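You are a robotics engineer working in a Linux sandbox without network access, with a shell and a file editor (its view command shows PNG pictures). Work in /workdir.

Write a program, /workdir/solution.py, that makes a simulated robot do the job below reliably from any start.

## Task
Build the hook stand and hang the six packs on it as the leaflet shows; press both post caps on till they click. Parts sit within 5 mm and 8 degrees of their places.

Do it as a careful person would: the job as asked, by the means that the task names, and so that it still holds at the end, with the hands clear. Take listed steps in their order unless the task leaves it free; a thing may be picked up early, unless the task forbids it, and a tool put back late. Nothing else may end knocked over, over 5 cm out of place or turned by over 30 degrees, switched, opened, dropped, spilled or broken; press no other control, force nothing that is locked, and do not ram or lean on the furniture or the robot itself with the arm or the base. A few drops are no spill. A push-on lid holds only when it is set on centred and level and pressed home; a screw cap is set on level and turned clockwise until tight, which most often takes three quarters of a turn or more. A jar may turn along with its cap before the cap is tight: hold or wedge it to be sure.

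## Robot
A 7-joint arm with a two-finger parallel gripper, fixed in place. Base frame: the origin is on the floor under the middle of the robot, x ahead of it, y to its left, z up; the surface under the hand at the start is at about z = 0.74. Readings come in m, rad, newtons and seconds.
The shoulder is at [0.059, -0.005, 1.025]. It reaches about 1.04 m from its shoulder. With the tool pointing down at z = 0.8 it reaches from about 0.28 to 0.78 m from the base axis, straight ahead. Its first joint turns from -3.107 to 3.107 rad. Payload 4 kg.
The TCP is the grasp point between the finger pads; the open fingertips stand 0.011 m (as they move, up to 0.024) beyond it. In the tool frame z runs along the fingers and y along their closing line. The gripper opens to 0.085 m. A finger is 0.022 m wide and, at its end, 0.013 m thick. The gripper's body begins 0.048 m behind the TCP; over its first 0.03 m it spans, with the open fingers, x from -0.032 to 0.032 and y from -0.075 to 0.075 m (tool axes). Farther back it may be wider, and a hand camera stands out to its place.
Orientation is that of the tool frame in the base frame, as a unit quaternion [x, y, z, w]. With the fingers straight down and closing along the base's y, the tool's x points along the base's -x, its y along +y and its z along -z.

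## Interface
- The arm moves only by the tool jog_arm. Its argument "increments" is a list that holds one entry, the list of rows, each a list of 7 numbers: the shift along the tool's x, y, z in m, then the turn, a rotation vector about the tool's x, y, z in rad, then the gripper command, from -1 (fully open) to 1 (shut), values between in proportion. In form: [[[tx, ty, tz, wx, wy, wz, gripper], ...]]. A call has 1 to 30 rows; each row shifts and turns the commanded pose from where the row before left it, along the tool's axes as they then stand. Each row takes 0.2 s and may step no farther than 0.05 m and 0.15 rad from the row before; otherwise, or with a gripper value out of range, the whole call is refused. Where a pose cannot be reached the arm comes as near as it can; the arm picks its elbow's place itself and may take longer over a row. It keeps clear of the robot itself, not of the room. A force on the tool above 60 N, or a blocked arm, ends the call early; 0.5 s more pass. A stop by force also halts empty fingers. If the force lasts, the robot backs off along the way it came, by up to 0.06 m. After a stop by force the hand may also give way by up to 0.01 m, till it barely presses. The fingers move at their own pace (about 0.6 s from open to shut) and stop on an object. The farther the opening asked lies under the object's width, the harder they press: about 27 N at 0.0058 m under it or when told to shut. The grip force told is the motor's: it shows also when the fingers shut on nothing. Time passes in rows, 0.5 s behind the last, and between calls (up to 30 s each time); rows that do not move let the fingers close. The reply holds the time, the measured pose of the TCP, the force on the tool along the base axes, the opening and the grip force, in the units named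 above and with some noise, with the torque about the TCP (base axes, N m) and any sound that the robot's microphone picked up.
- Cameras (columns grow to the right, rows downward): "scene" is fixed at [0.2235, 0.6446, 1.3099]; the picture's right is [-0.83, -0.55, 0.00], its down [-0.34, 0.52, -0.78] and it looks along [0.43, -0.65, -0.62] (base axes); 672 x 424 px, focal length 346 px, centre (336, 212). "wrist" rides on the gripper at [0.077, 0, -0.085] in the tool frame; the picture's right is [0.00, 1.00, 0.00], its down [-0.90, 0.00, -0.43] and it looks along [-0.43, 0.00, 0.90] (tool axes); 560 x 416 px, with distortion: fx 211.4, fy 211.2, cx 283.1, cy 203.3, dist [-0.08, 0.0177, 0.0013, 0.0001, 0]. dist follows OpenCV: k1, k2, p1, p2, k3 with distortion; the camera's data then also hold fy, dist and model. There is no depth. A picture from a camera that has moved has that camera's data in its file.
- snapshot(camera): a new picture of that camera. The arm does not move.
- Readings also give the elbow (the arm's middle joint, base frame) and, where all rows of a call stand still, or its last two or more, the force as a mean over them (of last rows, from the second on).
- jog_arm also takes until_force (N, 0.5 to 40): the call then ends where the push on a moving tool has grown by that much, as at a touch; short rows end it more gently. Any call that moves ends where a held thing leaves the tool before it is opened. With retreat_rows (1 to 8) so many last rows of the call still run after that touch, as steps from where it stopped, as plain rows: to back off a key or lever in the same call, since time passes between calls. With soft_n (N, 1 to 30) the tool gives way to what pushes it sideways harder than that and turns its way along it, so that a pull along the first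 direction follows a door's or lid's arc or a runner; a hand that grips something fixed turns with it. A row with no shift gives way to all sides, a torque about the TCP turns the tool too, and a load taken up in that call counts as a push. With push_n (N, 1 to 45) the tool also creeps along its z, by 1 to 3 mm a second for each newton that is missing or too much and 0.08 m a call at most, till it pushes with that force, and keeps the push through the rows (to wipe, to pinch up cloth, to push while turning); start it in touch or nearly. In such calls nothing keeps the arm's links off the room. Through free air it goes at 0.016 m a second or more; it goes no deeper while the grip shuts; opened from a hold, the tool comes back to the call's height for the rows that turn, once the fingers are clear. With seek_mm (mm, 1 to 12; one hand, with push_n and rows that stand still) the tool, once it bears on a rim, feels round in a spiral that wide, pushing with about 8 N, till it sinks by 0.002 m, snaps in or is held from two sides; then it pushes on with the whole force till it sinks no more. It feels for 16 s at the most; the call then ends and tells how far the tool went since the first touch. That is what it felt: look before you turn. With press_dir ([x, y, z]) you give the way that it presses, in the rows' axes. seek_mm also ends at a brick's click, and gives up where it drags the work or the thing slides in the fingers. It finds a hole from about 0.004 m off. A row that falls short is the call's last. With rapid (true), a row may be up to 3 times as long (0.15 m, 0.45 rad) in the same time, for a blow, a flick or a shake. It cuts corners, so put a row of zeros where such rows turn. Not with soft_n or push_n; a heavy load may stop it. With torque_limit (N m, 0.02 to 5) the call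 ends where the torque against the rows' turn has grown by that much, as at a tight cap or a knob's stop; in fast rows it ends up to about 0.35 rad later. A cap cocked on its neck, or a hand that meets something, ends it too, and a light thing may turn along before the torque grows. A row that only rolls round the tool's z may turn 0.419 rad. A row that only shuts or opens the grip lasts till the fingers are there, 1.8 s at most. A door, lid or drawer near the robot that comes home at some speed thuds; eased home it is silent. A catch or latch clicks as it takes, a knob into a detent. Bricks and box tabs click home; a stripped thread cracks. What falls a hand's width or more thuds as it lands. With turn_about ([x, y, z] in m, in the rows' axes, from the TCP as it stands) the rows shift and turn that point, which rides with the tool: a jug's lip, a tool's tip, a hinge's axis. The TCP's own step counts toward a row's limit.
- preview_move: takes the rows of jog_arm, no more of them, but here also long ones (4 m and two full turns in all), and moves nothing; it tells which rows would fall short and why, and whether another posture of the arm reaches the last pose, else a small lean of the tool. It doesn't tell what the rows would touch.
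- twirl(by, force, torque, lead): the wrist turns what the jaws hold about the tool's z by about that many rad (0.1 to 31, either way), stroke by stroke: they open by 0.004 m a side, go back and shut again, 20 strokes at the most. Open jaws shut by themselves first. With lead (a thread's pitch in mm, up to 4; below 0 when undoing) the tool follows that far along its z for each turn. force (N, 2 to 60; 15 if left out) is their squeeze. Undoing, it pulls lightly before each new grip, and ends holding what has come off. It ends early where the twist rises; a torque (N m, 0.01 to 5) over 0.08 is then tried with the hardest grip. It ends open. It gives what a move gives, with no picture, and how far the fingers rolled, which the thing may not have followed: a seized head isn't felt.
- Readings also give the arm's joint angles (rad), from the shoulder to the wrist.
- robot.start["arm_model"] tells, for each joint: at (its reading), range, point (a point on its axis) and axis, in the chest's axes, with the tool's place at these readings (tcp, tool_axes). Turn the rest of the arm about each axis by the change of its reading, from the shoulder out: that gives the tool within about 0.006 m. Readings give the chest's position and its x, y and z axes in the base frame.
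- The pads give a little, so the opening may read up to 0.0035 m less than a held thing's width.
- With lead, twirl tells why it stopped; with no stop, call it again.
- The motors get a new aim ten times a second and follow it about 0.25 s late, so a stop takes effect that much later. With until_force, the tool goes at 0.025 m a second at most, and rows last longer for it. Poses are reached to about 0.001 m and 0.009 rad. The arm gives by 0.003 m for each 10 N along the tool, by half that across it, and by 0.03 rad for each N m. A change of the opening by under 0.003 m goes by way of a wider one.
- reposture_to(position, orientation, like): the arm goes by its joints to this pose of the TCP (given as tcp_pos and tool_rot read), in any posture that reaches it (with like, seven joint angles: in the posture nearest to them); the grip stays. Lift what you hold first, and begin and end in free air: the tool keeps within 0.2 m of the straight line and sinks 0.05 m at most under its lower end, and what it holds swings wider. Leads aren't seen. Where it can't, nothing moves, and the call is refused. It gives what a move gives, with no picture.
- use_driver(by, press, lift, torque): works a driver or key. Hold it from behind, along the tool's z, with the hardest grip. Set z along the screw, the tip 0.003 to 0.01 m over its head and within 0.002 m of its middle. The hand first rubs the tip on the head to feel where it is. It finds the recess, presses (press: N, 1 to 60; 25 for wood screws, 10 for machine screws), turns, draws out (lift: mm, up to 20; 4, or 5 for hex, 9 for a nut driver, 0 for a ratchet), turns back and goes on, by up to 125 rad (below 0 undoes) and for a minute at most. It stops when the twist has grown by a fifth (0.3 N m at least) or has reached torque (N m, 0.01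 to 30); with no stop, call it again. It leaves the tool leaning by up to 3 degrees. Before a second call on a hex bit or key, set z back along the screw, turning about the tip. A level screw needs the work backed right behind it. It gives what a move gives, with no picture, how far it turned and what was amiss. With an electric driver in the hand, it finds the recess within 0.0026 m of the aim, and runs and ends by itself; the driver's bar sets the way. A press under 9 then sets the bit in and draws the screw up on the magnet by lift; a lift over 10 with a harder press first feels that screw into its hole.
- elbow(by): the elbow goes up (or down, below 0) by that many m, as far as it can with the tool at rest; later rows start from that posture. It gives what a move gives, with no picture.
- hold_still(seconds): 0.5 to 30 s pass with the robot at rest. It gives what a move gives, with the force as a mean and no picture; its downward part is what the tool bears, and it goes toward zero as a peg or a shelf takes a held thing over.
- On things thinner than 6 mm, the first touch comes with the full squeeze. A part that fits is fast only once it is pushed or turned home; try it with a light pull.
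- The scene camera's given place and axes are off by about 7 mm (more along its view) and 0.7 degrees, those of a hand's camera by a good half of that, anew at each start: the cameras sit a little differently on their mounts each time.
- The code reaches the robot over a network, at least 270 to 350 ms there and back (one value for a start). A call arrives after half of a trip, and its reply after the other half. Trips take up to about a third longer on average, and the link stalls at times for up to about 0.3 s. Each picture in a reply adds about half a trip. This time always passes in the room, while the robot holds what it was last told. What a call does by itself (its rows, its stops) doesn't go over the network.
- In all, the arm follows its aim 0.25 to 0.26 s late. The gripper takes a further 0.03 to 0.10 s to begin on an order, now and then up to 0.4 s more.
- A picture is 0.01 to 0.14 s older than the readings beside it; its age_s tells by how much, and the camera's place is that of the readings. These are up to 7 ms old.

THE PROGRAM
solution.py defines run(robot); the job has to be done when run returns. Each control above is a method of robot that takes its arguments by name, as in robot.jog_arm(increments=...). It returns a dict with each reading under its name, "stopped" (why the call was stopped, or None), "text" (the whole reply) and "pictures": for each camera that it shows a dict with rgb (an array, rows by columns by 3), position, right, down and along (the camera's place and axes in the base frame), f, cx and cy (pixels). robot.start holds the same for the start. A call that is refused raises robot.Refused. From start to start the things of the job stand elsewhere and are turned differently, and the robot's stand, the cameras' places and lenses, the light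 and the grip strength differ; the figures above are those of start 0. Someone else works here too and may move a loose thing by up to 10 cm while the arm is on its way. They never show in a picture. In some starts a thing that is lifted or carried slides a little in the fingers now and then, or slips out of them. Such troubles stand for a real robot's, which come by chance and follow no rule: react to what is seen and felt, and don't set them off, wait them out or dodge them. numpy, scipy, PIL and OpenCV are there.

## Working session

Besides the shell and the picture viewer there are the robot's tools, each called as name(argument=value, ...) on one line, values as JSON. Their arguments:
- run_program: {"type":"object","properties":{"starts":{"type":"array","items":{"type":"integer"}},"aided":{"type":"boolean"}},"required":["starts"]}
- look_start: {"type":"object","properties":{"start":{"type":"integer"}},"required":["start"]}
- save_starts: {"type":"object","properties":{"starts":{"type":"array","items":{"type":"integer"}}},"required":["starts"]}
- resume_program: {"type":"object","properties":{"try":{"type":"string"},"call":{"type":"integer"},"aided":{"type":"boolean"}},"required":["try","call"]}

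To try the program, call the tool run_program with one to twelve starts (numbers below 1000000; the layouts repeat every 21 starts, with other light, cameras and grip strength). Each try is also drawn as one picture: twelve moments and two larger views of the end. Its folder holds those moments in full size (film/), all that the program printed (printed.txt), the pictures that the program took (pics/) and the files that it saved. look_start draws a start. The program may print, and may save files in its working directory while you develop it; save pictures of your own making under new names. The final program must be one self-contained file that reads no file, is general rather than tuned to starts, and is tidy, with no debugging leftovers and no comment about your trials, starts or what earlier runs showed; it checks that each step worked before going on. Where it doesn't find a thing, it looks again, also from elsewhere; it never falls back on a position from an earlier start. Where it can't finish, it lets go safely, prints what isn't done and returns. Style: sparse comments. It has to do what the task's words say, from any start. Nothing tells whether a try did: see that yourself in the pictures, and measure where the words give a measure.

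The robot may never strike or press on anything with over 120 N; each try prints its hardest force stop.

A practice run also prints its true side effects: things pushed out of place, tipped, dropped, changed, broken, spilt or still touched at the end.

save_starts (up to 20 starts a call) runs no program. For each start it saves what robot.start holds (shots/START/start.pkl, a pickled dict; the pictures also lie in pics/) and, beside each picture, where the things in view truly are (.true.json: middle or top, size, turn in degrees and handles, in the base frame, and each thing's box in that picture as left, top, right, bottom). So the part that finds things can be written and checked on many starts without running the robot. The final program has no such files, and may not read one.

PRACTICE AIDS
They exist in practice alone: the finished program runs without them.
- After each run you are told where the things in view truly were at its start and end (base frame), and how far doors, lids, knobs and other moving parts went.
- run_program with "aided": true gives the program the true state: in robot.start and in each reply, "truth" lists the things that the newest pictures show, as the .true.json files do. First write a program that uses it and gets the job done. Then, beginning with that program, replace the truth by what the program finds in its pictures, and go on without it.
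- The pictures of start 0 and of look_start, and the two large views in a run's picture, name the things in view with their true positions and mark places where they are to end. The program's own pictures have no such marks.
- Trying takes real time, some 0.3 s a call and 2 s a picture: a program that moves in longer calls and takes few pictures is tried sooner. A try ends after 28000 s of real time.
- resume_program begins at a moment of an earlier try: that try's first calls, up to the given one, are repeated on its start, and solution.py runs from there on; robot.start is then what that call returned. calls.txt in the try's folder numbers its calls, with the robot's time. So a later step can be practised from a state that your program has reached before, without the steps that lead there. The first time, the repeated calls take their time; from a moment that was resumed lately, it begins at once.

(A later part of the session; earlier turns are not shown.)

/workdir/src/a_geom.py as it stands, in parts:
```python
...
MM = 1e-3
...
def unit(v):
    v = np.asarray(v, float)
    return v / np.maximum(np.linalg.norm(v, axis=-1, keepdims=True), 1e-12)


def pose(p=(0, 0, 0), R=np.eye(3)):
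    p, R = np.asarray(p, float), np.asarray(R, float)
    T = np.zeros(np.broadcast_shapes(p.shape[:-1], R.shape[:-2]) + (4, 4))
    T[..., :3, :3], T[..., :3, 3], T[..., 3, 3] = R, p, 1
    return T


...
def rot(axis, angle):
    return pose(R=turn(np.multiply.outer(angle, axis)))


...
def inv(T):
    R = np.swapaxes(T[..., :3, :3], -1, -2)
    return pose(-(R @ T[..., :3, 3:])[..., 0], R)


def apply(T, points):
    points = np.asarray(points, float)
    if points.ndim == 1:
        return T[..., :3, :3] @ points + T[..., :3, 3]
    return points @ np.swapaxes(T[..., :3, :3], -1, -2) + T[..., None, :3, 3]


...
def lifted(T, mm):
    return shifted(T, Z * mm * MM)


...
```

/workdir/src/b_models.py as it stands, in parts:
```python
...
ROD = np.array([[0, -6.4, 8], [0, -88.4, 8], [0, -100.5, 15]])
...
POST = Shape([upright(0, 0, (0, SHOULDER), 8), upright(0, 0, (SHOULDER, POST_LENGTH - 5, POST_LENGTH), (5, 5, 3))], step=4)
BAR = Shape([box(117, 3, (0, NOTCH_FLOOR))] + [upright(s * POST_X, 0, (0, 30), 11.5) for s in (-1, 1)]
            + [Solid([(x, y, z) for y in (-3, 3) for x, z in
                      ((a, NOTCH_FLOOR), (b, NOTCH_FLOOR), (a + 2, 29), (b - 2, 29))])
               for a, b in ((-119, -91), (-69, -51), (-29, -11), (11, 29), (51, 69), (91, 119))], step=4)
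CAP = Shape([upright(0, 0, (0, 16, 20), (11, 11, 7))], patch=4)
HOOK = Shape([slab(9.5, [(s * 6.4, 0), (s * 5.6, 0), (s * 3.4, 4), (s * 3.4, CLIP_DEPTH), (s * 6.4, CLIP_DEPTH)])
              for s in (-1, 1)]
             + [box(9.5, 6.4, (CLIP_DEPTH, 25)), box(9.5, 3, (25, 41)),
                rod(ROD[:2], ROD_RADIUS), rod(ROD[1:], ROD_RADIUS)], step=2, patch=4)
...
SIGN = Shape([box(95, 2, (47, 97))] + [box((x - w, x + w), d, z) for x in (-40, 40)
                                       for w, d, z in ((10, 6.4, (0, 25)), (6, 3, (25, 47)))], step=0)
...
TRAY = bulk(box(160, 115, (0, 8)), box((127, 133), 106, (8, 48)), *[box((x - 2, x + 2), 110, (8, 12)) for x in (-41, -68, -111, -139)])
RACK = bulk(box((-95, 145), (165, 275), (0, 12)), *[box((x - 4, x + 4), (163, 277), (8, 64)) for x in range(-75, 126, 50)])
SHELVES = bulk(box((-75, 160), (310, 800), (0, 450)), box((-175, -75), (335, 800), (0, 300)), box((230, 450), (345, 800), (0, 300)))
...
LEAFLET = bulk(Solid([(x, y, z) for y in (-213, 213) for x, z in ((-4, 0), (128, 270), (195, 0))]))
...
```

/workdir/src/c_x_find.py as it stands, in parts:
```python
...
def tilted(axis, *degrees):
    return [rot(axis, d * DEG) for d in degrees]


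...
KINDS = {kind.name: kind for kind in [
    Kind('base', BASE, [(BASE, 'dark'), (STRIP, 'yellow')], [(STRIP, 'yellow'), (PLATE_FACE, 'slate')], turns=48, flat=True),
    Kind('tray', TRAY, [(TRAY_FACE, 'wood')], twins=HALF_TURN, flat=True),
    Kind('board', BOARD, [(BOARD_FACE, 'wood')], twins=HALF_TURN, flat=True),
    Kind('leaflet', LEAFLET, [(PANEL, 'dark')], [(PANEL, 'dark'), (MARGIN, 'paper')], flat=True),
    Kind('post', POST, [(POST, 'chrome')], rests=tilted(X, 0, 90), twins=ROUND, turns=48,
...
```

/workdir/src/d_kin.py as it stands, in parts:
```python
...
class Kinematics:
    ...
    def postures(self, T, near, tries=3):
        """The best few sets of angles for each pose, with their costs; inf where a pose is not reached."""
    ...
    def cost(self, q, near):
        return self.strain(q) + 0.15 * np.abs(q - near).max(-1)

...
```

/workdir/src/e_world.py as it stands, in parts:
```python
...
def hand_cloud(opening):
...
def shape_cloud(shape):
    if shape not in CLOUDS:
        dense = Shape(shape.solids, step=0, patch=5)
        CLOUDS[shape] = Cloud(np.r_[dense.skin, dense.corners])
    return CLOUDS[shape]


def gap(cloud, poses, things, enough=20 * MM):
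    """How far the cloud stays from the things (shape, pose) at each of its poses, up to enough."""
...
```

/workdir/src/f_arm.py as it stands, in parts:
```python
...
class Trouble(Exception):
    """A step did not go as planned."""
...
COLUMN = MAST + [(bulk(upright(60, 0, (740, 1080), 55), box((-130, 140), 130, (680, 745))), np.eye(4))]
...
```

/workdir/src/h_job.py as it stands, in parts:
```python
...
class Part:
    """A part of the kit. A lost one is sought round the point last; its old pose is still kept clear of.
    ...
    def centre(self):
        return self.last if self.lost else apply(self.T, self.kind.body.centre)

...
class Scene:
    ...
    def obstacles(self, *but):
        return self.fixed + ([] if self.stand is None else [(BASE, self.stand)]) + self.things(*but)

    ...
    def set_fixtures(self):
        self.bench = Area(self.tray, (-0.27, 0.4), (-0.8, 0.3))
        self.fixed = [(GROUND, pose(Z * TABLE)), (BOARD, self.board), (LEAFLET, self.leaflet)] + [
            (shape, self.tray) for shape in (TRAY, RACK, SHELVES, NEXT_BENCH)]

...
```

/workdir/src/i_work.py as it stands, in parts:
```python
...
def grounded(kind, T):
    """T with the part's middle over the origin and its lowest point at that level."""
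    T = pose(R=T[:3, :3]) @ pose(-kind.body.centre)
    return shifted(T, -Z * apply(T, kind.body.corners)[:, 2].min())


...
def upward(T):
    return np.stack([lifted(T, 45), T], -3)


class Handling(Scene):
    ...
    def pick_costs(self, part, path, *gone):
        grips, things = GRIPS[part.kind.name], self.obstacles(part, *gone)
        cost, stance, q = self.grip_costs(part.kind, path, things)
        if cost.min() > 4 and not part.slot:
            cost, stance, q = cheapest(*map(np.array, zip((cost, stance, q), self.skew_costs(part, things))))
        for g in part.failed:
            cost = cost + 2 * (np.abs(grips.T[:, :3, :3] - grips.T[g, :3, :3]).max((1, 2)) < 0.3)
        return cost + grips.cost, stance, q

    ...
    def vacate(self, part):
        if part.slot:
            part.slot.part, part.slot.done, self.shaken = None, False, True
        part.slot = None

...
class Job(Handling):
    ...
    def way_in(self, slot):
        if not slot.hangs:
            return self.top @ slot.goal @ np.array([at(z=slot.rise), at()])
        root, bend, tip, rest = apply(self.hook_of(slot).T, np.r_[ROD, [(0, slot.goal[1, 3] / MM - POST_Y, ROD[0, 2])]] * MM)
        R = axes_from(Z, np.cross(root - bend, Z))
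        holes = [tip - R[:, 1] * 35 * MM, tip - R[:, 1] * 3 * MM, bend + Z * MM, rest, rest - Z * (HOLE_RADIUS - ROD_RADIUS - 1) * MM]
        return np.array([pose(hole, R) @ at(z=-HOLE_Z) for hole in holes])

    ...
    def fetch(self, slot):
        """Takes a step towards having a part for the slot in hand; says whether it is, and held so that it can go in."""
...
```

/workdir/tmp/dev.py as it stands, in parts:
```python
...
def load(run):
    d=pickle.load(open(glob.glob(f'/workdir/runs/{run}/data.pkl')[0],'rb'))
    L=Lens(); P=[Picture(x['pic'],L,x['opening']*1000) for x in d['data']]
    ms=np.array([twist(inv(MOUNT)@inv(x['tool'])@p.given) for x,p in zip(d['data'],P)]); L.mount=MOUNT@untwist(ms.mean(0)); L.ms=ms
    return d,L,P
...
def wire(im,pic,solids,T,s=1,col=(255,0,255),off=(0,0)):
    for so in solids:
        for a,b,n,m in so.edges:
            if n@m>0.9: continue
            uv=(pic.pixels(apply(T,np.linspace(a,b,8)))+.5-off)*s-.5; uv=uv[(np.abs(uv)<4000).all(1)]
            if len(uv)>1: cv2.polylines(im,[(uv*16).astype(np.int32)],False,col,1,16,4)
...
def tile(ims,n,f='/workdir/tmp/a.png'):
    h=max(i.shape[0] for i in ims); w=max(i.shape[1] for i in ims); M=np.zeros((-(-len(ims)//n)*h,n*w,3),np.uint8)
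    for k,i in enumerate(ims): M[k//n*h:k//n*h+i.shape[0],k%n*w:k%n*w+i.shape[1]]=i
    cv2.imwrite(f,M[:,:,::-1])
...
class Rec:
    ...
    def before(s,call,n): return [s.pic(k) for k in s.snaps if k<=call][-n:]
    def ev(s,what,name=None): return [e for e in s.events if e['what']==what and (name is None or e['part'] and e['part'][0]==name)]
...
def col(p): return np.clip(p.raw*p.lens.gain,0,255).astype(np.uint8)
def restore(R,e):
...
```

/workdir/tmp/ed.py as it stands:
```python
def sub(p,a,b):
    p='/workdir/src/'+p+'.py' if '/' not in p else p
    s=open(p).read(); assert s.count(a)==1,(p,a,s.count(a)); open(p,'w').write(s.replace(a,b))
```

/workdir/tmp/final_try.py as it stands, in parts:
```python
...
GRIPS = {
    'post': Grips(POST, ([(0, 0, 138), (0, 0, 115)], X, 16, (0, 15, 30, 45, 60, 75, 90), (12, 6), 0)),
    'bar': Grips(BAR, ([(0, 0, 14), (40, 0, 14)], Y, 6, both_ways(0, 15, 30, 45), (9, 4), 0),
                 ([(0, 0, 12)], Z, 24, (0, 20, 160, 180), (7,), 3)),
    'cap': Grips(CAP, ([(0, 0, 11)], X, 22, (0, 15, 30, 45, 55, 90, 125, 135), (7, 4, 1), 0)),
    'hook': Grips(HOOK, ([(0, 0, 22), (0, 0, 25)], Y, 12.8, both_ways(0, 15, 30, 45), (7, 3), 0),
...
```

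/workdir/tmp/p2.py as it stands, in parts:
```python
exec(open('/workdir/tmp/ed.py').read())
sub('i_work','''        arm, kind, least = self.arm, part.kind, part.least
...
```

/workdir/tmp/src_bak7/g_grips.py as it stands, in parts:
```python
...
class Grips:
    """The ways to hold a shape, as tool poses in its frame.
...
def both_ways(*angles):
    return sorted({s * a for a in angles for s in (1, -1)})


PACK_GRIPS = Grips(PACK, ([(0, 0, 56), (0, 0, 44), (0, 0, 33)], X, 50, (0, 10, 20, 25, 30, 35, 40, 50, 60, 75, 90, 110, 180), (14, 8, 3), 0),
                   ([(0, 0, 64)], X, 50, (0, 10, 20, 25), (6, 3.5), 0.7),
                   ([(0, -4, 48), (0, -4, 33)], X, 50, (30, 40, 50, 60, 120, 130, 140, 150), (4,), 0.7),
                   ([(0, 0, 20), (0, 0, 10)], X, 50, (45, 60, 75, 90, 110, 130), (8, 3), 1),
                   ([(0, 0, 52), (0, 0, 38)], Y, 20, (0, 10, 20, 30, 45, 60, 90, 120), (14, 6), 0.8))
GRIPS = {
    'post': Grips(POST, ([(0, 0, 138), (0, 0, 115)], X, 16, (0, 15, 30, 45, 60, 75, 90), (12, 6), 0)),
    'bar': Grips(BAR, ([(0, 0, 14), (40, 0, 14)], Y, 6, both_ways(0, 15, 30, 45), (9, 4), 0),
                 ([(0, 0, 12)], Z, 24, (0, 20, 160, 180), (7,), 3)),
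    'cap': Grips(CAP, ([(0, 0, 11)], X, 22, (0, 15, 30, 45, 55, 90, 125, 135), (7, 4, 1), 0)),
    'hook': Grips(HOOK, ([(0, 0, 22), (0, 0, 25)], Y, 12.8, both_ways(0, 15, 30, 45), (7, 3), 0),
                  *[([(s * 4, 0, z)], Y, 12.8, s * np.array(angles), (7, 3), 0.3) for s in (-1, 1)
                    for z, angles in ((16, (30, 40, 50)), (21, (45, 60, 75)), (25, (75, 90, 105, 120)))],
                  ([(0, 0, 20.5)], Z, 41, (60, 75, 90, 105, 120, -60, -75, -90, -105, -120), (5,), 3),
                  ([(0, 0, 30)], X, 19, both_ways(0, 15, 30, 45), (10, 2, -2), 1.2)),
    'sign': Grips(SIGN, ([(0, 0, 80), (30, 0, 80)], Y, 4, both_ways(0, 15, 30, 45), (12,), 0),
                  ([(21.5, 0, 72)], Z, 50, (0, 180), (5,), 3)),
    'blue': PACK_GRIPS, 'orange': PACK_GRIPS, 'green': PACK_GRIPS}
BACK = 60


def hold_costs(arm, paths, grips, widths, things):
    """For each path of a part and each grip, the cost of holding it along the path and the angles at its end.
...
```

```bash
cd /workdir && export OMP_NUM_THREADS=1 OPENBLAS_NUM_THREADS=1; cat > tmp/t63.py <<'E'
exec(open('tmp/dev.py').read())
R=Rec('015_start124')
for e in R.ev('inspect','hook'):
    if e['call']<300 or e['call']>425: continue
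    j=restore(R,e); part=j.parts[e['part'][2]]; part.T=e['part'][1]; part.last=None
    A=inv(j.tray)@part.T
    c,st,q=j.pick_costs(part,upward(part.T))
    print(e['call'],(apply(A,np.r_[[[0,0,0],[0,0,41]],ROD]*MM)*1000).round().tolist(),np.sort(c)[:3],GRIPS['hook'].width[np.argsort(c)[:3]],np.hypot(*part.centre[:2]).round(3))
e=R.ev('inspect','hook')[-1]
e=[e for e in R.ev('inspect','hook') if e['call']<=377][-1]; j=restore(R,e); part=j.parts[e['part'][2]]; part.T=e['part'][1]; part.last=None
G=GRIPS['hook']; names=['ground','board','leaflet','tray','rack','shelves','next']
for g in range(len(G.T)):
    T=part.T@G.T[g]
    if T[2,2]<-0.8 and G.width[g]==5:
        print(g,T[:3,2].round(2),(G.T[g,:3,3]*1000).round(),[ (n,round(gap(hand_cloud(13),T[None],[o])[0]*1000)) for n,o in zip(names,j.fixed) if gap(hand_cloud(13),T[None],[o])[0]<0.003], np.isfinite(j.arm.kin.postures(T[None],j.arm.q)[1]).any())
P=R.before(377,2); ims=[]
for p in P:
    im=col(p).copy(); wire(im,p,HOOK.solids,part.T); wire(im,p,TRAY.solids+RACK.solids,j.tray,col=(0,255,0)); wire(im,p,LEAFLET.solids,j.leaflet,col=(255,0,0)); wire(im,p,SHELVES.solids,j.tray,col=(0,0,255)); ims.append(im)
tile(ims,2)
E
python3 tmp/t63.py
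```

```text
311 [[125.0, 116.0, 18.0], [141.0, 154.0, 17.0], [134.0, 121.0, 17.0], [209.0, 90.0, 10.0], [223.0, 92.0, 8.0]] [inf inf inf] [12.8 12.8 12.8] 0.924
333 [[125.0, 116.0, 18.0], [141.0, 154.0, 18.0], [134.0, 121.0, 17.0], [210.0, 90.0, 11.0], [223.0, 92.0, 10.0]] [inf inf inf] [12.8 12.8 12.8] 0.924
355 [[125.0, 116.0, 18.0], [141.0, 154.0, 19.0], [134.0, 121.0, 18.0], [210.0, 90.0, 13.0], [224.0, 92.0, 13.0]] [inf inf inf] [12.8 12.8 12.8] 0.924
377 [[125.0, 115.0, 18.0], [141.0, 153.0, 18.0], [134.0, 120.0, 18.0], [210.0, 89.0, 15.0], [224.0, 91.0, 14.0]] [inf inf inf] [12.8 12.8 12.8] 0.924
399 [[125.0, 115.0, 18.0], [141.0, 153.0, 17.0], [134.0, 120.0, 17.0], [210.0, 89.0, 15.0], [224.0, 91.0, 15.0]] [inf inf inf] [12.8 12.8 12.8] 0.923
421 [[125.0, 116.0, 18.0], [141.0, 153.0, 19.0], [134.0, 121.0, 18.0], [210.0, 89.0, 15.0], [224.0, 91.0, 15.0]] [6.121 6.345 6.619] [12.8 12.8 12.8] 0.923
182 [ 0.43 -0.17 -0.88] [-18. -20.   8.] [('tray', -3), ('rack', 1)] False
183 [ 0.43 -0.17 -0.88] [-18. -20.   8.] [('tray', -3)] False
184 [-0.03  0.02 -1.  ] [-20. -30.   8.] [('tray', 2)] False
185 [-0.03  0.02 -1.  ] [-20. -30.   8.] [('tray', 2)] False
186 [-0.49  0.2  -0.85] [-18. -40.   8.] [('tray', -1)] False
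187 [-0.49  0.2  -0.85] [-18. -40.   8.] [('tray', -1)] False
194 [ 0.43 -0.17 -0.88] [-18. -55.   8.] [('rack', -1)] False
195 [ 0.43 -0.17 -0.88] [-18. -55.   8.] [] False
196 [-0.03  0.02 -1.  ] [-20. -65.   8.] [] False
197 [-0.03  0.02 -1.  ] [-20. -65.   8.] [] False
198 [-0.49  0.2  -0.85] [-18. -75.   8.] [] False
199 [-0.49  0.2  -0.85] [-18. -75.   8.] [] False
```

View /workdir/tmp/a.png

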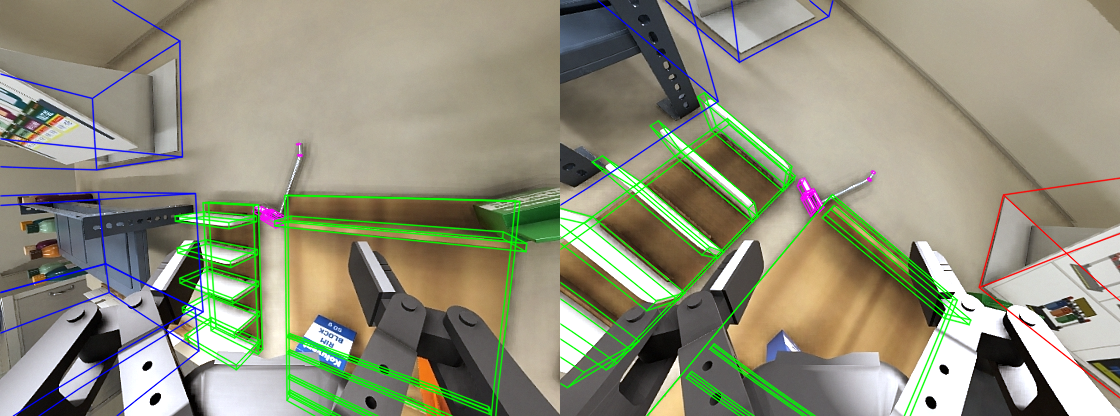

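```bash
cd /workdir && export OMP_NUM_THREADS=1 OPENBLAS_NUM_THREADS=1; python3 - <<'E'
exec(open('tmp/dev.py').read())
out={}
for n in (107,108,111,112,113,116,117,118,120,124,125):
    R=Rec(f'015_start{n}'); e=R.ev('survey')[0]; st=dict(R.d['start']); st.pop('pictures',None)
    out[n]=(st,e)
pickle.dump(out,open('tmp/lay.pkl','wb'))
E
cat > tmp/t64.py <<'E'
exec(open('tmp/dev.py').read())
L=pickle.load(open('tmp/lay.pkl','rb'))
def mk(n):
    st,e=L[n]
    class F: start=st; Refused=RuntimeError
    j=Job(F); j.top=j.stand=e['stand']; j.tray,j.board,j.leaflet=e['tray'],e['board'],e['leaflet']; j.set_fixtures(); j.arm.q=np.array(e['q'])
    return j
if __name__=='__main__':
  rng=np.random.default_rng(1); res={}
  for name in sys.argv[1:]:
    kind=KINDS[name]; pts=[]
    for n in (107,108,111,112,118,124):
        j=mk(n); c=0
        while c<25:
            rests={'hook':kind.rests,'cap':tilted(X,0,90,90,180),'post':tilted(X,90),'bar':tilted(X,90),'sign':tilted(X,90)}.get(name,tilted(X,0,90,90,90)+tilted(Y,90))
            p=np.array([rng.uniform(-190,300),rng.uniform(-750,280),0])*MM; k=rng.integers(len(rests))
            T=pose(apply(j.tray,p))@rot(Z,rng.uniform(0,7))@grounded(kind,rests[k])
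            for up in (0,6,8,None):
                if up is None or gap(shape_cloud(kind.body),lifted(T,up+0.5)[None],j.obstacles()[1:])[0]>0: break
            if up is None: continue
            T=lifted(T,up); part=Part(kind,T); j.parts=[part]; r=np.hypot(*part.centre[:2])
            if r>1.0: continue
            c+=1; cost=j.pick_costs(part,upward(T))[0].min(); near=gap(shape_cloud(kind.body),lifted(T,9)[None],j.obstacles(part)[1:]+COLUMN,0.06)[0]
            pts.append((r,np.isfinite(cost),k,near,n,*p[:2]*1000)); j.parts=[]
    pts=np.array(pts)
    print(name,[f"{a:.2f}-{b:.2f}: {int(pts[m,1].sum())}/{m.sum()}" for a,b in ((0,.3),(.3,.6),(.6,.75),(.75,.85),(.85,.92),(.92,1)) for m in [(pts[:,0]>a)&(pts[:,0]<=b)]])
    print(pts[(pts[:,1]==0)&(pts[:,0]<0.92)][:,[0,2,3,4,5,6]].round(2).tolist())
E
(python3 tmp/t64.py hook post bar & python3 tmp/t64.py cap blue sign; wait)
```

```text
hook ['0.00-0.30: 4/4', '0.30-0.60: 76/76', '0.60-0.75: 31/31', '0.75-0.85: 18/19', '0.85-0.92: 12/14', '0.92-1.00: 4/6']
[[0.85, 3.0, 0.0, 108.0, 259.67, -39.68], [0.91, 0.0, 0.02, 118.0, 201.58, 167.86], [0.86, 0.0, 0.0, 124.0, 162.37, 43.81]]
post ['0.00-0.30: 0/3', '0.30-0.60: 72/77', '0.60-0.75: 31/40', '0.75-0.85: 5/8', '0.85-0.92: 0/16', '0.92-1.00: 0/6']
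[[0.75, 0.0, 0.01, 107.0, 181.68, -23.12], [0.88, 0.0, 0.01, 107.0, 180.54, 199.65], [0.88, 0.0, 0.01, 107.0, 228.79, 137.9], [0.91, 0.0, 0.02, 107.0, 264.32, 135.56], [0.92, 0.0, 0.01, 107.0, 215.5, 212.13], [0.78, 0.0, 0.0, 107.0, 278.47, -549.15], [0.67, 0.0, 0.01, 108.0, -12.99, 124.54], [0.9, 0.0, 0.05, 108.0, 228.87, 161.45], [0.86, 0.0, 0.01, 108.0, 276.97, -45.17], [0.81, 0.0, 0.01, 108.0, 134.82, -684.81], [0.63, 0.0, 0.02, 108.0, -179.75, 227.67], [0.88, 0.0, 0.02, 108.0, 198.26, -727.9], [0.91, 0.0, 0.05, 108.0, 239.25, 174.8], [0.92, 0.0, 0.04, 111.0, 266.53, 63.11], [0.7, 0.0, 0.02, 111.0, -180.07, 224.8], [0.87, 0.0, 0.01, 111.0, 154.19, 143.79], [0.88, 0.0, 0.0, 111.0, 280.98, -41.99], [0.66, 0.0, 0.01, 112.0, 96.8, 9.96], [0.29, 0.0, 0.01, 112.0, -189.95, -530.96], [0.69, 0.0, 0.01, 112.0, 238.59, -547.98], [0.9, 0.0, 0.05, 112.0, 253.99, 205.09], [0.28, 0.0, 0.03, 112.0, -150.53, -367.71], [0.29, 0.0, 0.0, 112.0, -146.21, -345.82], [0.3, 0.0, 0.0, 112.0, -148.75, -276.41], [0.37, 0.0, 0.01, 112.0, -157.11, -132.71], [0.31, 0.0, 0.02, 112.0, -161.65, -225.17], [0.74, 0.0, 0.01, 118.0, 174.92, -52.65], [0.61, 0.0, 0.0, 118.0, 132.91, -695.11], [0.43, 0.0, 0.01, 118.0, -6.24, -467.64], [0.88, 0.0, 0.05, 118.0, 264.04, 53.57], [0.39, 0.0, 0.01, 118.0, -131.13, -725.67], [0.88, 0.0, 0.02, 124.0, 242.2, -29.26], [0.88, 0.0, 0.01, 124.0, 290.16, -116.3], [0.71, 0.0, 0.01, 124.0, 207.34, -381.08], [0.68, 0.0, 0.01, 124.0, 193.89, -567.26], [0.87, 0.0, 0.01, 124.0, 90.69, 120.87]]
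bar ['0.00-0.30: 0/2', '0.30-0.60: 0/103', '0.60-0.75: 0/24', '0.75-0.85: 0/10', '0.85-0.92: 0/9', '0.92-1.00: 0/2']
[[0.42, 0.0, 0.01, 107.0, -169.31, -94.06], [0.71, 0.0, 0.0, 107.0, 206.3, -551.51], [0.53, 0.0, 0.01, 107.0, 3.81, -160.5], [0.77, 0.0, 0.01, 107.0, 260.06, -575.96], [0.88, 0.0, 0.0, 107.0, 295.48, 24.97], [0.76, 0.0, 0.01, 107.0, 199.05, -34.38], [0.45, 0.0, 0.01, 107.0, -45.6, -259.3], [0.44, 0.0, 0.01, 107.0, -171.0, -62.16], [0.42, 0.0, 0.01, 107.0, -67.5, -329.38], [0.48, 0.0, 0.01, 107.0, -14.71, -301.22], [0.56, 0.0, 0.01, 107.0, -15.49, -68.75], [0.49, 0.0, 0.01, 107.0, -38.12, -183.22], [0.54, 0.0, 0.0, 107.0, 49.39, -281.07], [0.51, 0.0, 0.01, 107.0, 1.03, -229.52], [0.9, 0.0, 0.01, 107.0, 260.51, 130.25], [0.54, 0.0, 0.01, 107.0, -71.8, -32.79], [0.36, 0.0, 0.01, 107.0, -123.89, -403.08], [0.75, 0.0, 0.01, 107.0, 194.82, -707.41], [0.77, 0.0, 0.02, 107.0, 211.95, -706.05], [0.33, 0.0, 0.04, 107.0, -176.43, -258.85], [0.9, 0.0, 0.01, 107.0, 285.68, 82.9], [0.61, 0.0, 0.01, 107.0, -32.18, 33.81], [0.7, 0.0, 0.0, 107.0, 172.6, -144.85], [0.36, 0.0, 0.0, 107.0, -125.23, -435.77], [0.48, 0.0, 0.01, 107.0, -5.34, -454.48], [0.52, 0.0, 0.01, 108.0, -185.2, -636.31], [0.56, 0.0, 0.0, 108.0, -0.59, -363.66], [0.44, 0.0, 0.01, 108.0, -125.46, -209.52], [0.58, 0.0, 0.01, 108.0, 20.81, -216.9], [0.54, 0.0, 0.01, 108.0, -44.13, -100.58], [0.39, 0.0, 0.01, 108.0, -171.58, -240.23], [0.86, 0.0, 0.0, 108.0, 244.1, -572.17], [0.54, 0.0, 0.0, 108.0, -187.71, 120.34], [0.54, 0.0, 0.01, 108.0, -17.54, -269.8], [0.56, 0.0, 0.01, 108.0, -66.62, 1.52], [0.58, 0.0, 0.01, 108.0, -36.68, -20.91], [0.7, 0.0, 0.01, 108.0, 146.41, -244.7], [0.59, 0.0, 0.01, 108.0, -156.19, -702.58], [0.48, 0.0, 0.01, 108.0, -80.37, -187.87], [0.79, 0.0, 0.02, 108.0, 69.7, -745.92], [0.38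, 0.0, 0.04, 108.0, -179.88, -276.3], [0.8, 0.0, 0.01, 108.0, 178.65, -585.91], [0.51, 0.0, 0.01, 108.0, -67.8, -426.37], [0.52, 0.0, 0.01, 108.0, -81.96, -68.14], [0.47, 0.0, 0.01, 108.0, -92.89, -239.51], [0.55, 0.0, 0.01, 108.0, -17.19, -195.52], [0.62, 0.0, 0.01, 108.0, 58.73, -316.1], [0.5, 0.0, 0.01, 108.0, -61.42, -209.99], [0.62, 0.0, 0.01, 108.0, -12.19, -563.48], [0.88, 0.0, 0.01, 108.0, 280.9, 6.25], [0.47, 0.0, 0.0, 111.0, -123.74, -600.11], [0.65, 0.0, 0.01, 111.0, -73.57, 76.99], [0.54, 0.0, 0.01, 111.0, -120.74, -722.06], [0.48, 0.0, 0.01, 111.0, -175.12, -696.64], [0.58, 0.0, 0.01, 111.0, -60.16, -54.14], [0.36, 0.0, 0.01, 111.0, -181.68, -335.68], [0.64, 0.0, 0.01, 111.0, 23.14, -76.67], [0.4, 0.0, 0.0, 111.0, -148.98, -267.23], [0.88, 0.0, 0.03, 111.0, 278.27, -702.46], [0.68, 0.0, 0.01, 111.0, -100.38, 137.09], [0.48, 0.0, 0.01, 111.0, -114.74, -159.12], [0.54, 0.0, 0.01, 111.0, -65.17, -648.56], [0.6, 0.0, 0.01, 111.0, 54.5, -272.18], [0.45, 0.0, 0.01, 111.0, -89.4, -374.91], [0.7, 0.0, 0.01, 111.0, -11.69, 79.16], [0.47, 0.0, 0.01, 111.0, -75.98, -296.23], [0.46, 0.0, 0.01, 111.0, -84.69, -481.05], [0.44, 0.0, 0.01, 111.0, -123.78, -229.39], [0.51, 0.0, 0.01, 111.0, -125.91, -673.34], [0.47, 0.0, 0.01, 111.0, -112.46, -183.56], [0.38, 0.0, 0.01, 111.0, -178.57, -499.27], [0.62, 0.0, 0.01, 111.0, -25.52, -33.3], [0.41, 0.0, 0.03, 111.0, -185.01, -177.83], [0.57, 0.0, 0.01, 111.0, 36.27, -378.19], [0.5, 0.0, 0.01, 111.0, -40.79, -445.89], [0.41, 0.0, 0.01, 112.0, -66.22, -204.77], [0.41, 0.0, 0.0, 112.0, -164.28, -680.4], [0.85, 0.0, 0.0, 112.0, 211.26, 173.3], [0.41, 0.0, 0.01, 112.0, -46.37, -499.05], [0.46, 0.0, 0.0, 112.0, 26.15, -417.56], [0.27, 0.0, 0.01, 112.0, -167.95, -422.09], [0.44, 0.0, 0.01, 112.0, 7.76, -388.06], [0.35, 0.0, 0.01, 112.0,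 -156.88, -161.14], [0.36, 0.0, 0.01, 112.0, -118.41, -207.55], [0.66, 0.0, 0.01, 112.0, 118.59, -730.27], [0.67, 0.0, 0.01, 112.0, 196.67, -590.91], [0.42, 0.0, 0.01, 112.0, -131.97, -87.5], [0.29, 0.0, 0.01, 112.0, -177.53, -242.92], [0.54, 0.0, 0.01, 112.0, -54.71, 15.08], [0.55, 0.0, 0.0, 112.0, -2.33, -31.44], [0.62, 0.0, 0.01, 112.0, -97.17, 139.7], [0.31, 0.0, 0.01, 112.0, -125.05, -405.52], [0.75, 0.0, 0.01, 112.0, 243.7, -691.37], [0.8, 0.0, 0.01, 112.0, 234.07, 61.58], [0.45, 0.0, 0.0, 112.0, -125.47, -699.05], [0.35, 0.0, 0.01, 112.0, -83.21, -332.68], [0.83, 0.0, 0.01, 112.0, 272.82, 51.33], [0.36, 0.0, 0.01, 112.0, -91.31, -282.66], [0.35, 0.0, 0.01, 112.0, -88.51, -371.17], [0.45, 0.0, 0.0, 112.0, -172.38, -740.45], [0.42, 0.0, 0.01, 118.0, -95.12, -231.26], [0.73, 0.0, 0.01, 118.0, 288.08, -600.41], [0.38, 0.0, 0.04, 118.0, -92.81, -307.37], [0.33, 0.0, 0.01, 118.0, -127.15, -589.94], [0.49, 0.0, 0.01, 118.0, -112.22, -106.55], [0.38, 0.0, 0.01, 118.0, -116.66, -269.64], [0.53, 0.0, 0.01, 118.0, -98.55, -71.51], [0.89, 0.0, 0.0, 118.0, 171.93, 170.49], [0.89, 0.0, 0.01, 118.0, 179.24, 172.34], [0.44, 0.0, 0.01, 118.0, -45.41, -265.29], [0.45, 0.0, 0.01, 118.0, 16.66, -430.03], [0.35, 0.0, 0.02, 118.0, -149.22, -274.23], [0.4, 0.0, 0.01, 118.0, -134.79, -216.76], [0.4, 0.0, 0.03, 118.0, -137.76, -739.03], [0.49, 0.0, 0.01, 118.0, -115.98, -107.49], [0.33, 0.0, 0.01, 118.0, -162.55, -659.28], [0.37, 0.0, 0.01, 118.0, -64.9, -517.56], [0.47, 0.0, 0.01, 118.0, 27.76, -413.58], [0.4, 0.0, 0.01, 118.0, -104.42, -254.97], [0.68, 0.0, 0.01, 118.0, -40.22, 78.44], [0.4, 0.0, 0.01, 118.0, -40.59, -495.58], [0.59, 0.0, 0.01, 118.0, -103.7, 8.02], [0.64, 0.0, 0.01, 118.0, 154.61, -715.18], [0.42, 0.0, 0.0, 118.0, -30.43, -569.92], [0.39, 0.0, 0.0, 118.0, -75.2, -630.25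], [0.55, 0.0, 0.01, 124.0, 18.46, -315.56], [0.73, 0.0, 0.01, 124.0, 161.61, -179.63], [0.34, 0.0, 0.01, 124.0, -175.63, -667.58], [0.54, 0.0, 0.01, 124.0, 56.24, -519.62], [0.34, 0.0, 0.01, 124.0, -174.71, -656.33], [0.45, 0.0, 0.0, 124.0, -76.91, -726.22], [0.56, 0.0, 0.0, 124.0, 43.9, -700.85], [0.73, 0.0, 0.01, 124.0, 240.42, -607.52], [0.73, 0.0, 0.01, 124.0, 5.75, 8.53], [0.36, 0.0, 0.0, 124.0, -132.59, -473.2], [0.57, 0.0, 0.01, 124.0, 51.65, -337.78], [0.6, 0.0, 0.01, 124.0, 81.59, -318.53], [0.53, 0.0, 0.0, 124.0, 45.45, -460.15], [0.53, 0.0, 0.01, 124.0, -2.81, -312.07], [0.57, 0.0, 0.01, 124.0, -15.46, -204.05], [0.36, 0.0, 0.01, 124.0, -139.46, -624.62], [0.53, 0.0, 0.01, 124.0, -119.04, -142.56], [0.86, 0.0, 0.0, 124.0, 204.46, -10.82], [0.47, 0.0, 0.03, 124.0, -174.68, -173.65], [0.79, 0.0, 0.0, 124.0, 25.87, 80.66], [0.33, 0.0, 0.01, 124.0, -176.39, -652.28], [0.37, 0.0, 0.06, 124.0, -182.22, -316.81], [0.69, 0.0, 0.01, 124.0, -138.89, 73.17]]
cap ['0.00-0.30: 4/4', '0.30-0.60: 73/76', '0.60-0.75: 25/36', '0.75-0.85: 9/17', '0.85-0.92: 10/12', '0.92-1.00: 3/5']
[[0.68, 3.0, 0.01, 107.0, 165.15, -192.54], [0.68, 3.0, 0.01, 107.0, 60.34, 25.62], [0.77, 3.0, 0.01, 107.0, 211.62, -46.21], [0.88, 3.0, 0.06, 107.0, 229.06, 137.12], [0.81, 3.0, 0.01, 107.0, 162.76, 110.64], [0.82, 2.0, 0.02, 108.0, 189.59, 64.87], [0.85, 3.0, 0.05, 108.0, 259.67, -39.68], [0.65, 1.0, 0.05, 108.0, -153.15, 241.75], [0.62, 3.0, 0.01, 111.0, 73.12, -285.43], [0.8, 3.0, 0.03, 111.0, 200.31, -58.26], [0.56, 3.0, 0.01, 111.0, 13.18, -272.86], [0.6, 3.0, 0.01, 111.0, -179.48, 101.01], [0.73, 3.0, 0.04, 111.0, -144.43, 242.08], [0.66, 1.0, 0.01, 111.0, 113.96, -492.48], [0.91, 1.0, 0.06, 111.0, 292.04, -747.17], [0.76, 3.0, 0.0, 112.0, 148.73, 108.03], [0.6, 3.0, 0.02, 112.0, 125.05, -170.64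], [0.82, 1.0, 0.01, 118.0, 164.37, 79.38], [0.63, 3.0, 0.0, 118.0, -123.59, 65.55], [0.82, 3.0, 0.01, 124.0, -9.54, 142.13], [0.67, 3.0, 0.01, 124.0, -24.92, -39.98], [0.69, 3.0, 0.01, 124.0, -85.97, 32.77], [0.6, 3.0, 0.01, 124.0, 93.96, -367.1], [0.73, 1.0, 0.01, 124.0, 105.59, -90.69]]
blue ['0.00-0.30: 2/2', '0.30-0.60: 71/72', '0.60-0.75: 41/41', '0.75-0.85: 18/19', '0.85-0.92: 3/8', '0.92-1.00: 2/8']
[[0.85, 3.0, 0.01, 107.0, 286.24, -17.01], [0.91, 2.0, 0.06, 107.0, 286.23, 112.88], [0.88, 2.0, 0.02, 108.0, 284.26, -24.07], [0.92, 4.0, 0.06, 111.0, 262.75, 66.14], [0.45, 4.0, 0.0, 118.0, -8.38, -613.32], [0.81, 1.0, 0.01, 124.0, 174.92, -52.65], [0.88, 4.0, 0.01, 124.0, 295.25, -117.94]]
sign ['0.00-0.30: 0/7', '0.30-0.60: 0/92', '0.60-0.75: 0/25', '0.75-0.85: 0/9', '0.85-0.92: 0/9', '0.92-1.00: 0/8']
[[0.78, 0.0, 0.01, 107.0, 270.59, -592.27], [0.86, 0.0, 0.01, 107.0, 265.99, 52.1], [0.55, 0.0, 0.0, 107.0, 67.44, -343.74], [0.61, 0.0, 0.01, 107.0, 111.47, -531.75], [0.45, 0.0, 0.01, 107.0, -37.38, -364.72], [0.4, 0.0, 0.01, 107.0, -89.0, -405.1], [0.41, 0.0, 0.01, 107.0, -73.6, -364.72], [0.49, 0.0, 0.01, 107.0, -149.23, -735.23], [0.5, 0.0, 0.01, 107.0, 16.15, -442.78], [0.7, 0.0, 0.0, 107.0, 188.94, -564.29], [0.51, 0.0, 0.01, 107.0, 21.06, -291.77], [0.48, 0.0, 0.01, 107.0, -14.49, -278.21], [0.5, 0.0, 0.01, 107.0, 5.56, -283.9], [0.32, 0.0, 0.06, 107.0, -172.62, -309.74], [0.4, 0.0, 0.01, 107.0, -103.06, -246.21], [0.45, 0.0, 0.01, 107.0, -54.78, -504.78], [0.63, 0.0, 0.01, 107.0, 137.73, -271.03], [0.4, 0.0, 0.01, 107.0, -83.82, -414.79], [0.76, 0.0, 0.01, 107.0, 231.65, -623.47], [0.39, 0.0, 0.01, 107.0, -95.57, -310.89], [0.39, 0.0, 0.01, 107.0, -107.2, -292.35], [0.75, 0.0, 0.01, 107.0, 215.2, -648.61], [0.5, 0.0, 0.01, 107.0, -32.51, -172.21], [0.62, 0.0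, 0.01, 107.0, 138.74, -352.66], [0.51, 0.0, 0.01, 107.0, 23.5, -447.61], [0.43, 0.0, 0.01, 108.0, -166.19, -104.2], [0.43, 0.0, 0.01, 108.0, -128.35, -222.76], [0.41, 0.0, 0.01, 108.0, -161.43, -164.35], [0.48, 0.0, 0.01, 108.0, -77.6, -283.3], [0.6, 0.0, 0.01, 108.0, 39.95, -347.54], [0.58, 0.0, 0.01, 108.0, -169.74, 163.83], [0.4, 0.0, 0.01, 108.0, -169.09, -185.96], [0.56, 0.0, 0.01, 108.0, -152.23, -658.14], [0.6, 0.0, 0.01, 108.0, -131.36, -690.24], [0.9, 0.0, 0.01, 108.0, 243.88, 147.72], [0.52, 0.0, 0.01, 108.0, -40.51, -329.99], [0.57, 0.0, 0.01, 108.0, -17.87, -457.3], [0.5, 0.0, 0.01, 108.0, -61.59, -235.16], [0.92, 0.0, 0.02, 108.0, 273.62, -661.6], [0.53, 0.0, 0.01, 108.0, -35.46, -207.41], [0.61, 0.0, 0.0, 108.0, -167.44, 202.13], [0.5, 0.0, 0.0, 108.0, -188.06, -615.38], [0.63, 0.0, 0.01, 108.0, 35.35, -46.0], [0.5, 0.0, 0.01, 108.0, -57.29, -280.94], [0.42, 0.0, 0.01, 108.0, -143.41, -359.69], [0.86, 0.0, 0.03, 108.0, 258.17, 13.11], [0.57, 0.0, 0.01, 108.0, -130.92, 106.38], [0.57, 0.0, 0.01, 108.0, -135.39, 105.75], [0.5, 0.0, 0.01, 111.0, -118.69, -649.25], [0.52, 0.0, 0.01, 111.0, -94.32, -654.18], [0.86, 0.0, 0.01, 111.0, 254.79, -54.44], [0.73, 0.0, 0.0, 111.0, -176.71, 254.06], [0.39, 0.0, 0.06, 111.0, -164.61, -277.73], [0.46, 0.0, 0.01, 111.0, -183.79, -82.01], [0.55, 0.0, 0.01, 111.0, -81.8, -680.23], [0.54, 0.0, 0.01, 111.0, 7.1, -378.5], [0.63, 0.0, 0.01, 111.0, -1.08, -708.55], [0.46, 0.0, 0.01, 111.0, -86.56, -318.98], [0.52, 0.0, 0.01, 111.0, -141.74, -721.95], [0.53, 0.0, 0.01, 111.0, -20.95, -469.66], [0.58, 0.0, 0.01, 111.0, -6.81, -154.85], [0.54, 0.0, 0.01, 111.0, -2.6, -277.4], [0.36, 0.0, 0.06, 111.0, -184.98, -299.03], [0.48, 0.0, 0.01, 111.0, -56.16, -328.32], [0.53, 0.0, 0.0, 111.0, -11.56, -454.07], [0.7, 0.0, 0.01, 111.0, 38.92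, 11.34], [0.48, 0.0, 0.01, 111.0, -62.05, -416.21], [0.39, 0.0, 0.06, 111.0, -146.19, -330.88], [0.39, 0.0, 0.03, 111.0, -153.53, -342.66], [0.62, 0.0, 0.01, 111.0, 79.47, -303.41], [0.6, 0.0, 0.01, 112.0, -176.32, 165.32], [0.38, 0.0, 0.01, 112.0, -60.14, -440.94], [0.81, 0.0, 0.01, 112.0, 248.98, 68.36], [0.52, 0.0, 0.01, 112.0, 69.38, -254.03], [0.28, 0.0, 0.01, 112.0, -156.89, -438.75], [0.77, 0.0, 0.01, 112.0, 265.31, -696.47], [0.76, 0.0, 0.01, 112.0, 249.24, -700.12], [0.31, 0.0, 0.01, 112.0, -129.49, -356.96], [0.9, 0.0, 0.05, 112.0, 297.35, 156.62], [0.3, 0.0, 0.01, 112.0, -136.46, -357.08], [0.3, 0.0, 0.02, 112.0, -154.33, -257.88], [0.41, 0.0, 0.01, 112.0, -27.11, -436.95], [0.25, 0.0, 0.01, 112.0, -180.62, -368.62], [0.45, 0.0, 0.01, 112.0, 4.0, -297.36], [0.33, 0.0, 0.01, 112.0, -167.06, -183.08], [0.88, 0.0, 0.0, 112.0, 251.14, 182.46], [0.28, 0.0, 0.01, 112.0, -154.11, -397.31], [0.76, 0.0, 0.01, 112.0, 269.1, -661.81], [0.78, 0.0, 0.03, 112.0, 273.62, -694.61], [0.42, 0.0, 0.01, 112.0, -189.62, -717.16], [0.38, 0.0, 0.01, 112.0, -83.89, -221.78], [0.29, 0.0, 0.01, 112.0, -144.6, -414.87], [0.54, 0.0, 0.01, 112.0, -153.67, 81.97], [0.27, 0.0, 0.02, 112.0, -162.11, -392.62], [0.46, 0.0, 0.0, 112.0, -67.94, -661.53], [0.6, 0.0, 0.0, 118.0, 80.61, -164.66], [0.27, 0.0, 0.02, 118.0, -185.46, -372.25], [0.42, 0.0, 0.01, 118.0, -130.41, -186.6], [0.4, 0.0, 0.0, 118.0, -169.85, -183.37], [0.46, 0.0, 0.01, 118.0, 20.57, -477.84], [0.64, 0.0, 0.0, 118.0, 179.95, -663.72], [0.52, 0.0, 0.0, 118.0, 38.52, -266.54], [0.55, 0.0, 0.01, 118.0, 54.02, -216.46], [0.71, 0.0, 0.01, 118.0, 247.91, -655.21], [0.54, 0.0, 0.01, 118.0, 90.9, -350.17], [0.56, 0.0, 0.01, 118.0, -37.78, -76.52], [0.62, 0.0, 0.01, 118.0, 36.33, -75.34], [0.54, 0.0, 0.01, 118.0, 63.68, -284.79], [0.31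, 0.0, 0.02, 118.0, -184.78, -300.21], [0.52, 0.0, 0.01, 118.0, 17.85, -219.83], [0.85, 0.0, 0.01, 118.0, 208.25, 84.47], [0.39, 0.0, 0.01, 118.0, -79.42, -646.11], [0.47, 0.0, 0.01, 118.0, -29.96, -235.2], [0.54, 0.0, 0.01, 118.0, 45.5, -239.01], [0.46, 0.0, 0.01, 118.0, -187.4, -86.38], [0.81, 0.0, 0.0, 118.0, 201.08, 19.32], [0.74, 0.0, 0.01, 118.0, -173.44, 220.08], [0.75, 0.0, 0.02, 118.0, 285.49, -666.83], [0.38, 0.0, 0.01, 118.0, -131.55, -698.83], [0.34, 0.0, 0.01, 124.0, -150.79, -456.97], [0.64, 0.0, 0.01, 124.0, 114.04, -301.5], [0.46, 0.0, 0.03, 124.0, -146.8, -209.68], [0.74, 0.0, 0.01, 124.0, 39.74, -0.86], [0.44, 0.0, 0.02, 124.0, -136.15, -258.55], [0.58, 0.0, 0.01, 124.0, -145.44, -56.58], [0.41, 0.0, 0.06, 124.0, -165.19, -267.55], [0.36, 0.0, 0.01, 124.0, -178.69, -707.01], [0.46, 0.0, 0.01, 124.0, -84.45, -309.18], [0.66, 0.0, 0.01, 124.0, 163.64, -635.49], [0.45, 0.0, 0.01, 124.0, -65.25, -364.0], [0.38, 0.0, 0.01, 124.0, -166.62, -730.19], [0.69, 0.0, 0.0, 124.0, 55.12, -101.65], [0.44, 0.0, 0.01, 124.0, -58.32, -403.47], [0.64, 0.0, 0.01, 124.0, -67.14, -47.67], [0.8, 0.0, 0.0, 124.0, 15.26, 98.12], [0.87, 0.0, 0.0, 124.0, 245.29, -54.05], [0.73, 0.0, 0.01, 124.0, -150.48, 126.27], [0.61, 0.0, 0.01, 124.0, 84.19, -322.06], [0.43, 0.0, 0.01, 124.0, -62.13, -426.91], [0.36, 0.0, 0.01, 124.0, -143.51, -410.38], [0.38, 0.0, 0.01, 124.0, -123.1, -396.74], [0.33, 0.0, 0.01, 124.0, -183.08, -657.54]]
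```

```bash
cd /workdir && export OMP_NUM_THREADS=1 OPENBLAS_NUM_THREADS=1; cat > tmp/p3.py <<'E'
exec(open('/workdir/tmp/ed.py').read())
s=open('/workdir/src/g_grips.py').read()
a=s.index("GRIPS = {"); b=s.index("    'blue': PACK_GRIPS")
s=s[:a]+'''GRIPS = {
    'post': Grips(POST, ([(0, 0, 138), (0, 0, 115)], X, 16, (0, 15, 30, 45, 60, 75, 90), (12, 6), 0),
                  ([(0, 0, 125), (0, 0, 85)], X, 16, (90, 75, 60, 45), (3, -2), 1.5),
                  ([(0, 0, 85), (0, 0, 130), (0, 0, 30)], X, 16, (40, 65, 90, 115, 140), (5, 0, -3), 5)),
    'bar': Grips(BAR, ([(0, 0, 14), (40, 0, 14)], Y, 6, both_ways(0, 15, 30, 45), (9, 4), 0),
                 ([(20, 0, 14.5), (60, 0, 14.5)], Z, 29, both_ways(0, 20, 40, 140, 160, 180), (8, 3), 2)),
    'cap': Grips(CAP, ([(0, 0, 11)], X, 22, (0, 15, 30, 45, 55, 90, 125, 135, 155, 180), (7, 4, 1), 0)),
    'hook': Grips(HOOK, ([(0, 0, 22), (0, 0, 25)], Y, 12.8, both_ways(0, 15, 30, 45), (7, 3), 0),
                  *[([(s * 4, 0, z)], Y, 12.8, s * np.array(angles), (7, 3), 0.3) for s in (-1, 1)
                    for z, angles in ((16, (30, 40, 50)), (21, (45, 60, 75)), (25, (75, 90, 105, 120)))],
                  ([(0, 0, 30)], X, 19, both_ways(0, 15, 30, 45), (10,), 2),
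                  ([(0, 0, 20.5)], Z, 41, both_ways(60, 75, 90, 105, 120), (5,), 4),
                  *[([(0, -30, 8), (0, -65, 8)], way, 5, both_ways(*angles) if way[2] else both_ways(*np.subtract(angles, 90), 180),
                     (depth,), 5) for way in (X, Z, unit(X + Z), unit(X - Z)) for angles, depth in (((70, 90, 110), 3), ((45, 135), -3))]),
    'sign': Grips(SIGN, ([(0, 0, 80), (30, 0, 80)], Y, 4, both_ways(0, 15, 30, 45), (12,), 0),
                  ([(40, 0, 14), (40, 0, 19)], X, 20, both_ways(45, 55, 65, 75, 90, 110, 130), (2, -1, -4), 4)),
'''+s[b:]
open('/workdir/src/g_grips.py','w').write(s)
sub('i_work',"        if cost.min() > 4 and not part.slot:\n","        if (cost + grips.cost).min() > 4.5 and not part.slot:\n")
E
python3 tmp/p3.py; cat > tmp/t65.py <<'E'
exec(open('tmp/t64.py').read().split("if __name__")[0])
class Stop(Exception): pass
def setup(n,name):
    j=mk(n); j.parts=[Part(KINDS[a],T,None) for a,T,*_ in L[n][1]['parts'] if T is not None]
    slot=[s for s in j.slots if s.kind.name==name][-1]
    for s in j.slots[:j.slots.index(slot)]:
        p=next(p for p in j.parts if p.kind is s.kind and not p.slot); p.T=j.way_in(s)[-1]; p.slot,s.part,s.done=s,p,True
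    return j,slot,next(p for p in j.parts if p.kind is slot.kind and not p.slot)
def recover(j,slot):
    log=[]
    def pick(part,path,g,stance,q): j.held=part; j.tool=part.T@stance; log.append(f'{part.kind.name[:2]}{GRIPS[part.kind.name].width[g]:.0f}'); j.vacate(part); j.g=g
    def set_down(T): j.held.T=T; j.held=None; log.append('>up' if T[2,2]>.5 else '>lie')
    def aside(): raise Trouble('aside')
    j.pick,j.set_down,j.set_aside=pick,set_down,aside; j.locate=lambda p:None; j.check_neighbours=lambda p:None
    try:
        for k in range(6):
            if j.fetch(slot): return True,log
    except Trouble as t: log.append(str(t)[-14:])
    return False,log
RESTS={'cap':tilted(X,0,90,90,180),'post':tilted(X,90),'bar':tilted(X,90),'sign':[rot(X,np.pi/2+0.045)]}
if __name__=='__main__':
  N=int(sys.argv[1])
  for name in sys.argv[2:]:
    rng=np.random.default_rng(2); kind=KINDS[name]; res=[]; t0=time.time()
    for n in L:
        c=0
        while c<N:
            j,slot,part=setup(n,name); rests=RESTS.get(name,kind.rests if name=='hook' else tilted(X,0,90,90,90)+tilted(Y,90))
            p=np.array([rng.uniform(-170,200),rng.uniform(-720,150),0])*MM; k=rng.integers(len(rests))
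            T=pose(apply(j.tray,p))@rot(Z,rng.uniform(0,7))@grounded(kind,rests[k])
            for up in (0,6,8,None):
                if up is None or gap(shape_cloud(kind.body),lifted(T,up+0.5)[None],j.obstacles(part)[1:])[0]>0: break
            if up is None: continue
            part.T=lifted(T,up); r=np.hypot(*part.centre[:2]); c+=1
            ok,log=recover(j,slot); res.append((ok,n,round(float(r),2),int(k),p[:2].round(2).tolist(),' '.join(log)))
    import collections
    print(name,sum(r[0] for r in res),'/',len(res),round(time.time()-t0),collections.Counter(r[-1] for r in res if r[0]).most_common(6))
    for r in [r for r in res if not r[0]][:7]: print('   ',*r[1:])
E
(python3 tmp/t65.py 2 bar post & python3 tmp/t65.py 2 sign cap; wait)
```

```text
sign 22 / 22 76 [('si20 >up si4', 17), ('si20 >lie si20 >up si4', 4), ('or50 >up or50 >up ho13 >up si20 >up si4', 1)]
cap 11 / 22 85 [('ca22', 8), ('ca22 >lie ca22', 3)]
    107 0.61 3 [0.05, -0.09] ca22 aside
    111 0.56 3 [-0.01, -0.17] ca22 aside
    111 0.54 3 [-0.03, -0.56] ca22 aside
    112 0.63 3 [0.02, 0.06] ca22 aside
    112 0.61 3 [0.17, -0.31] ca22 aside
    113 0.37 3 [-0.13, -0.63] ca22 aside
    116 0.54 3 [-0.02, -0.27] ca22 aside
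bar 21 / 22 19 [('ba29', 18), ('ba29 >lie ba29', 3)]
    120 0.73 0 [0.19, -0.42] m for the hand
post 22 / 22 194 [('po16', 20), ('si4 >up po16', 1), ('po16 >up po16', 1)]
```

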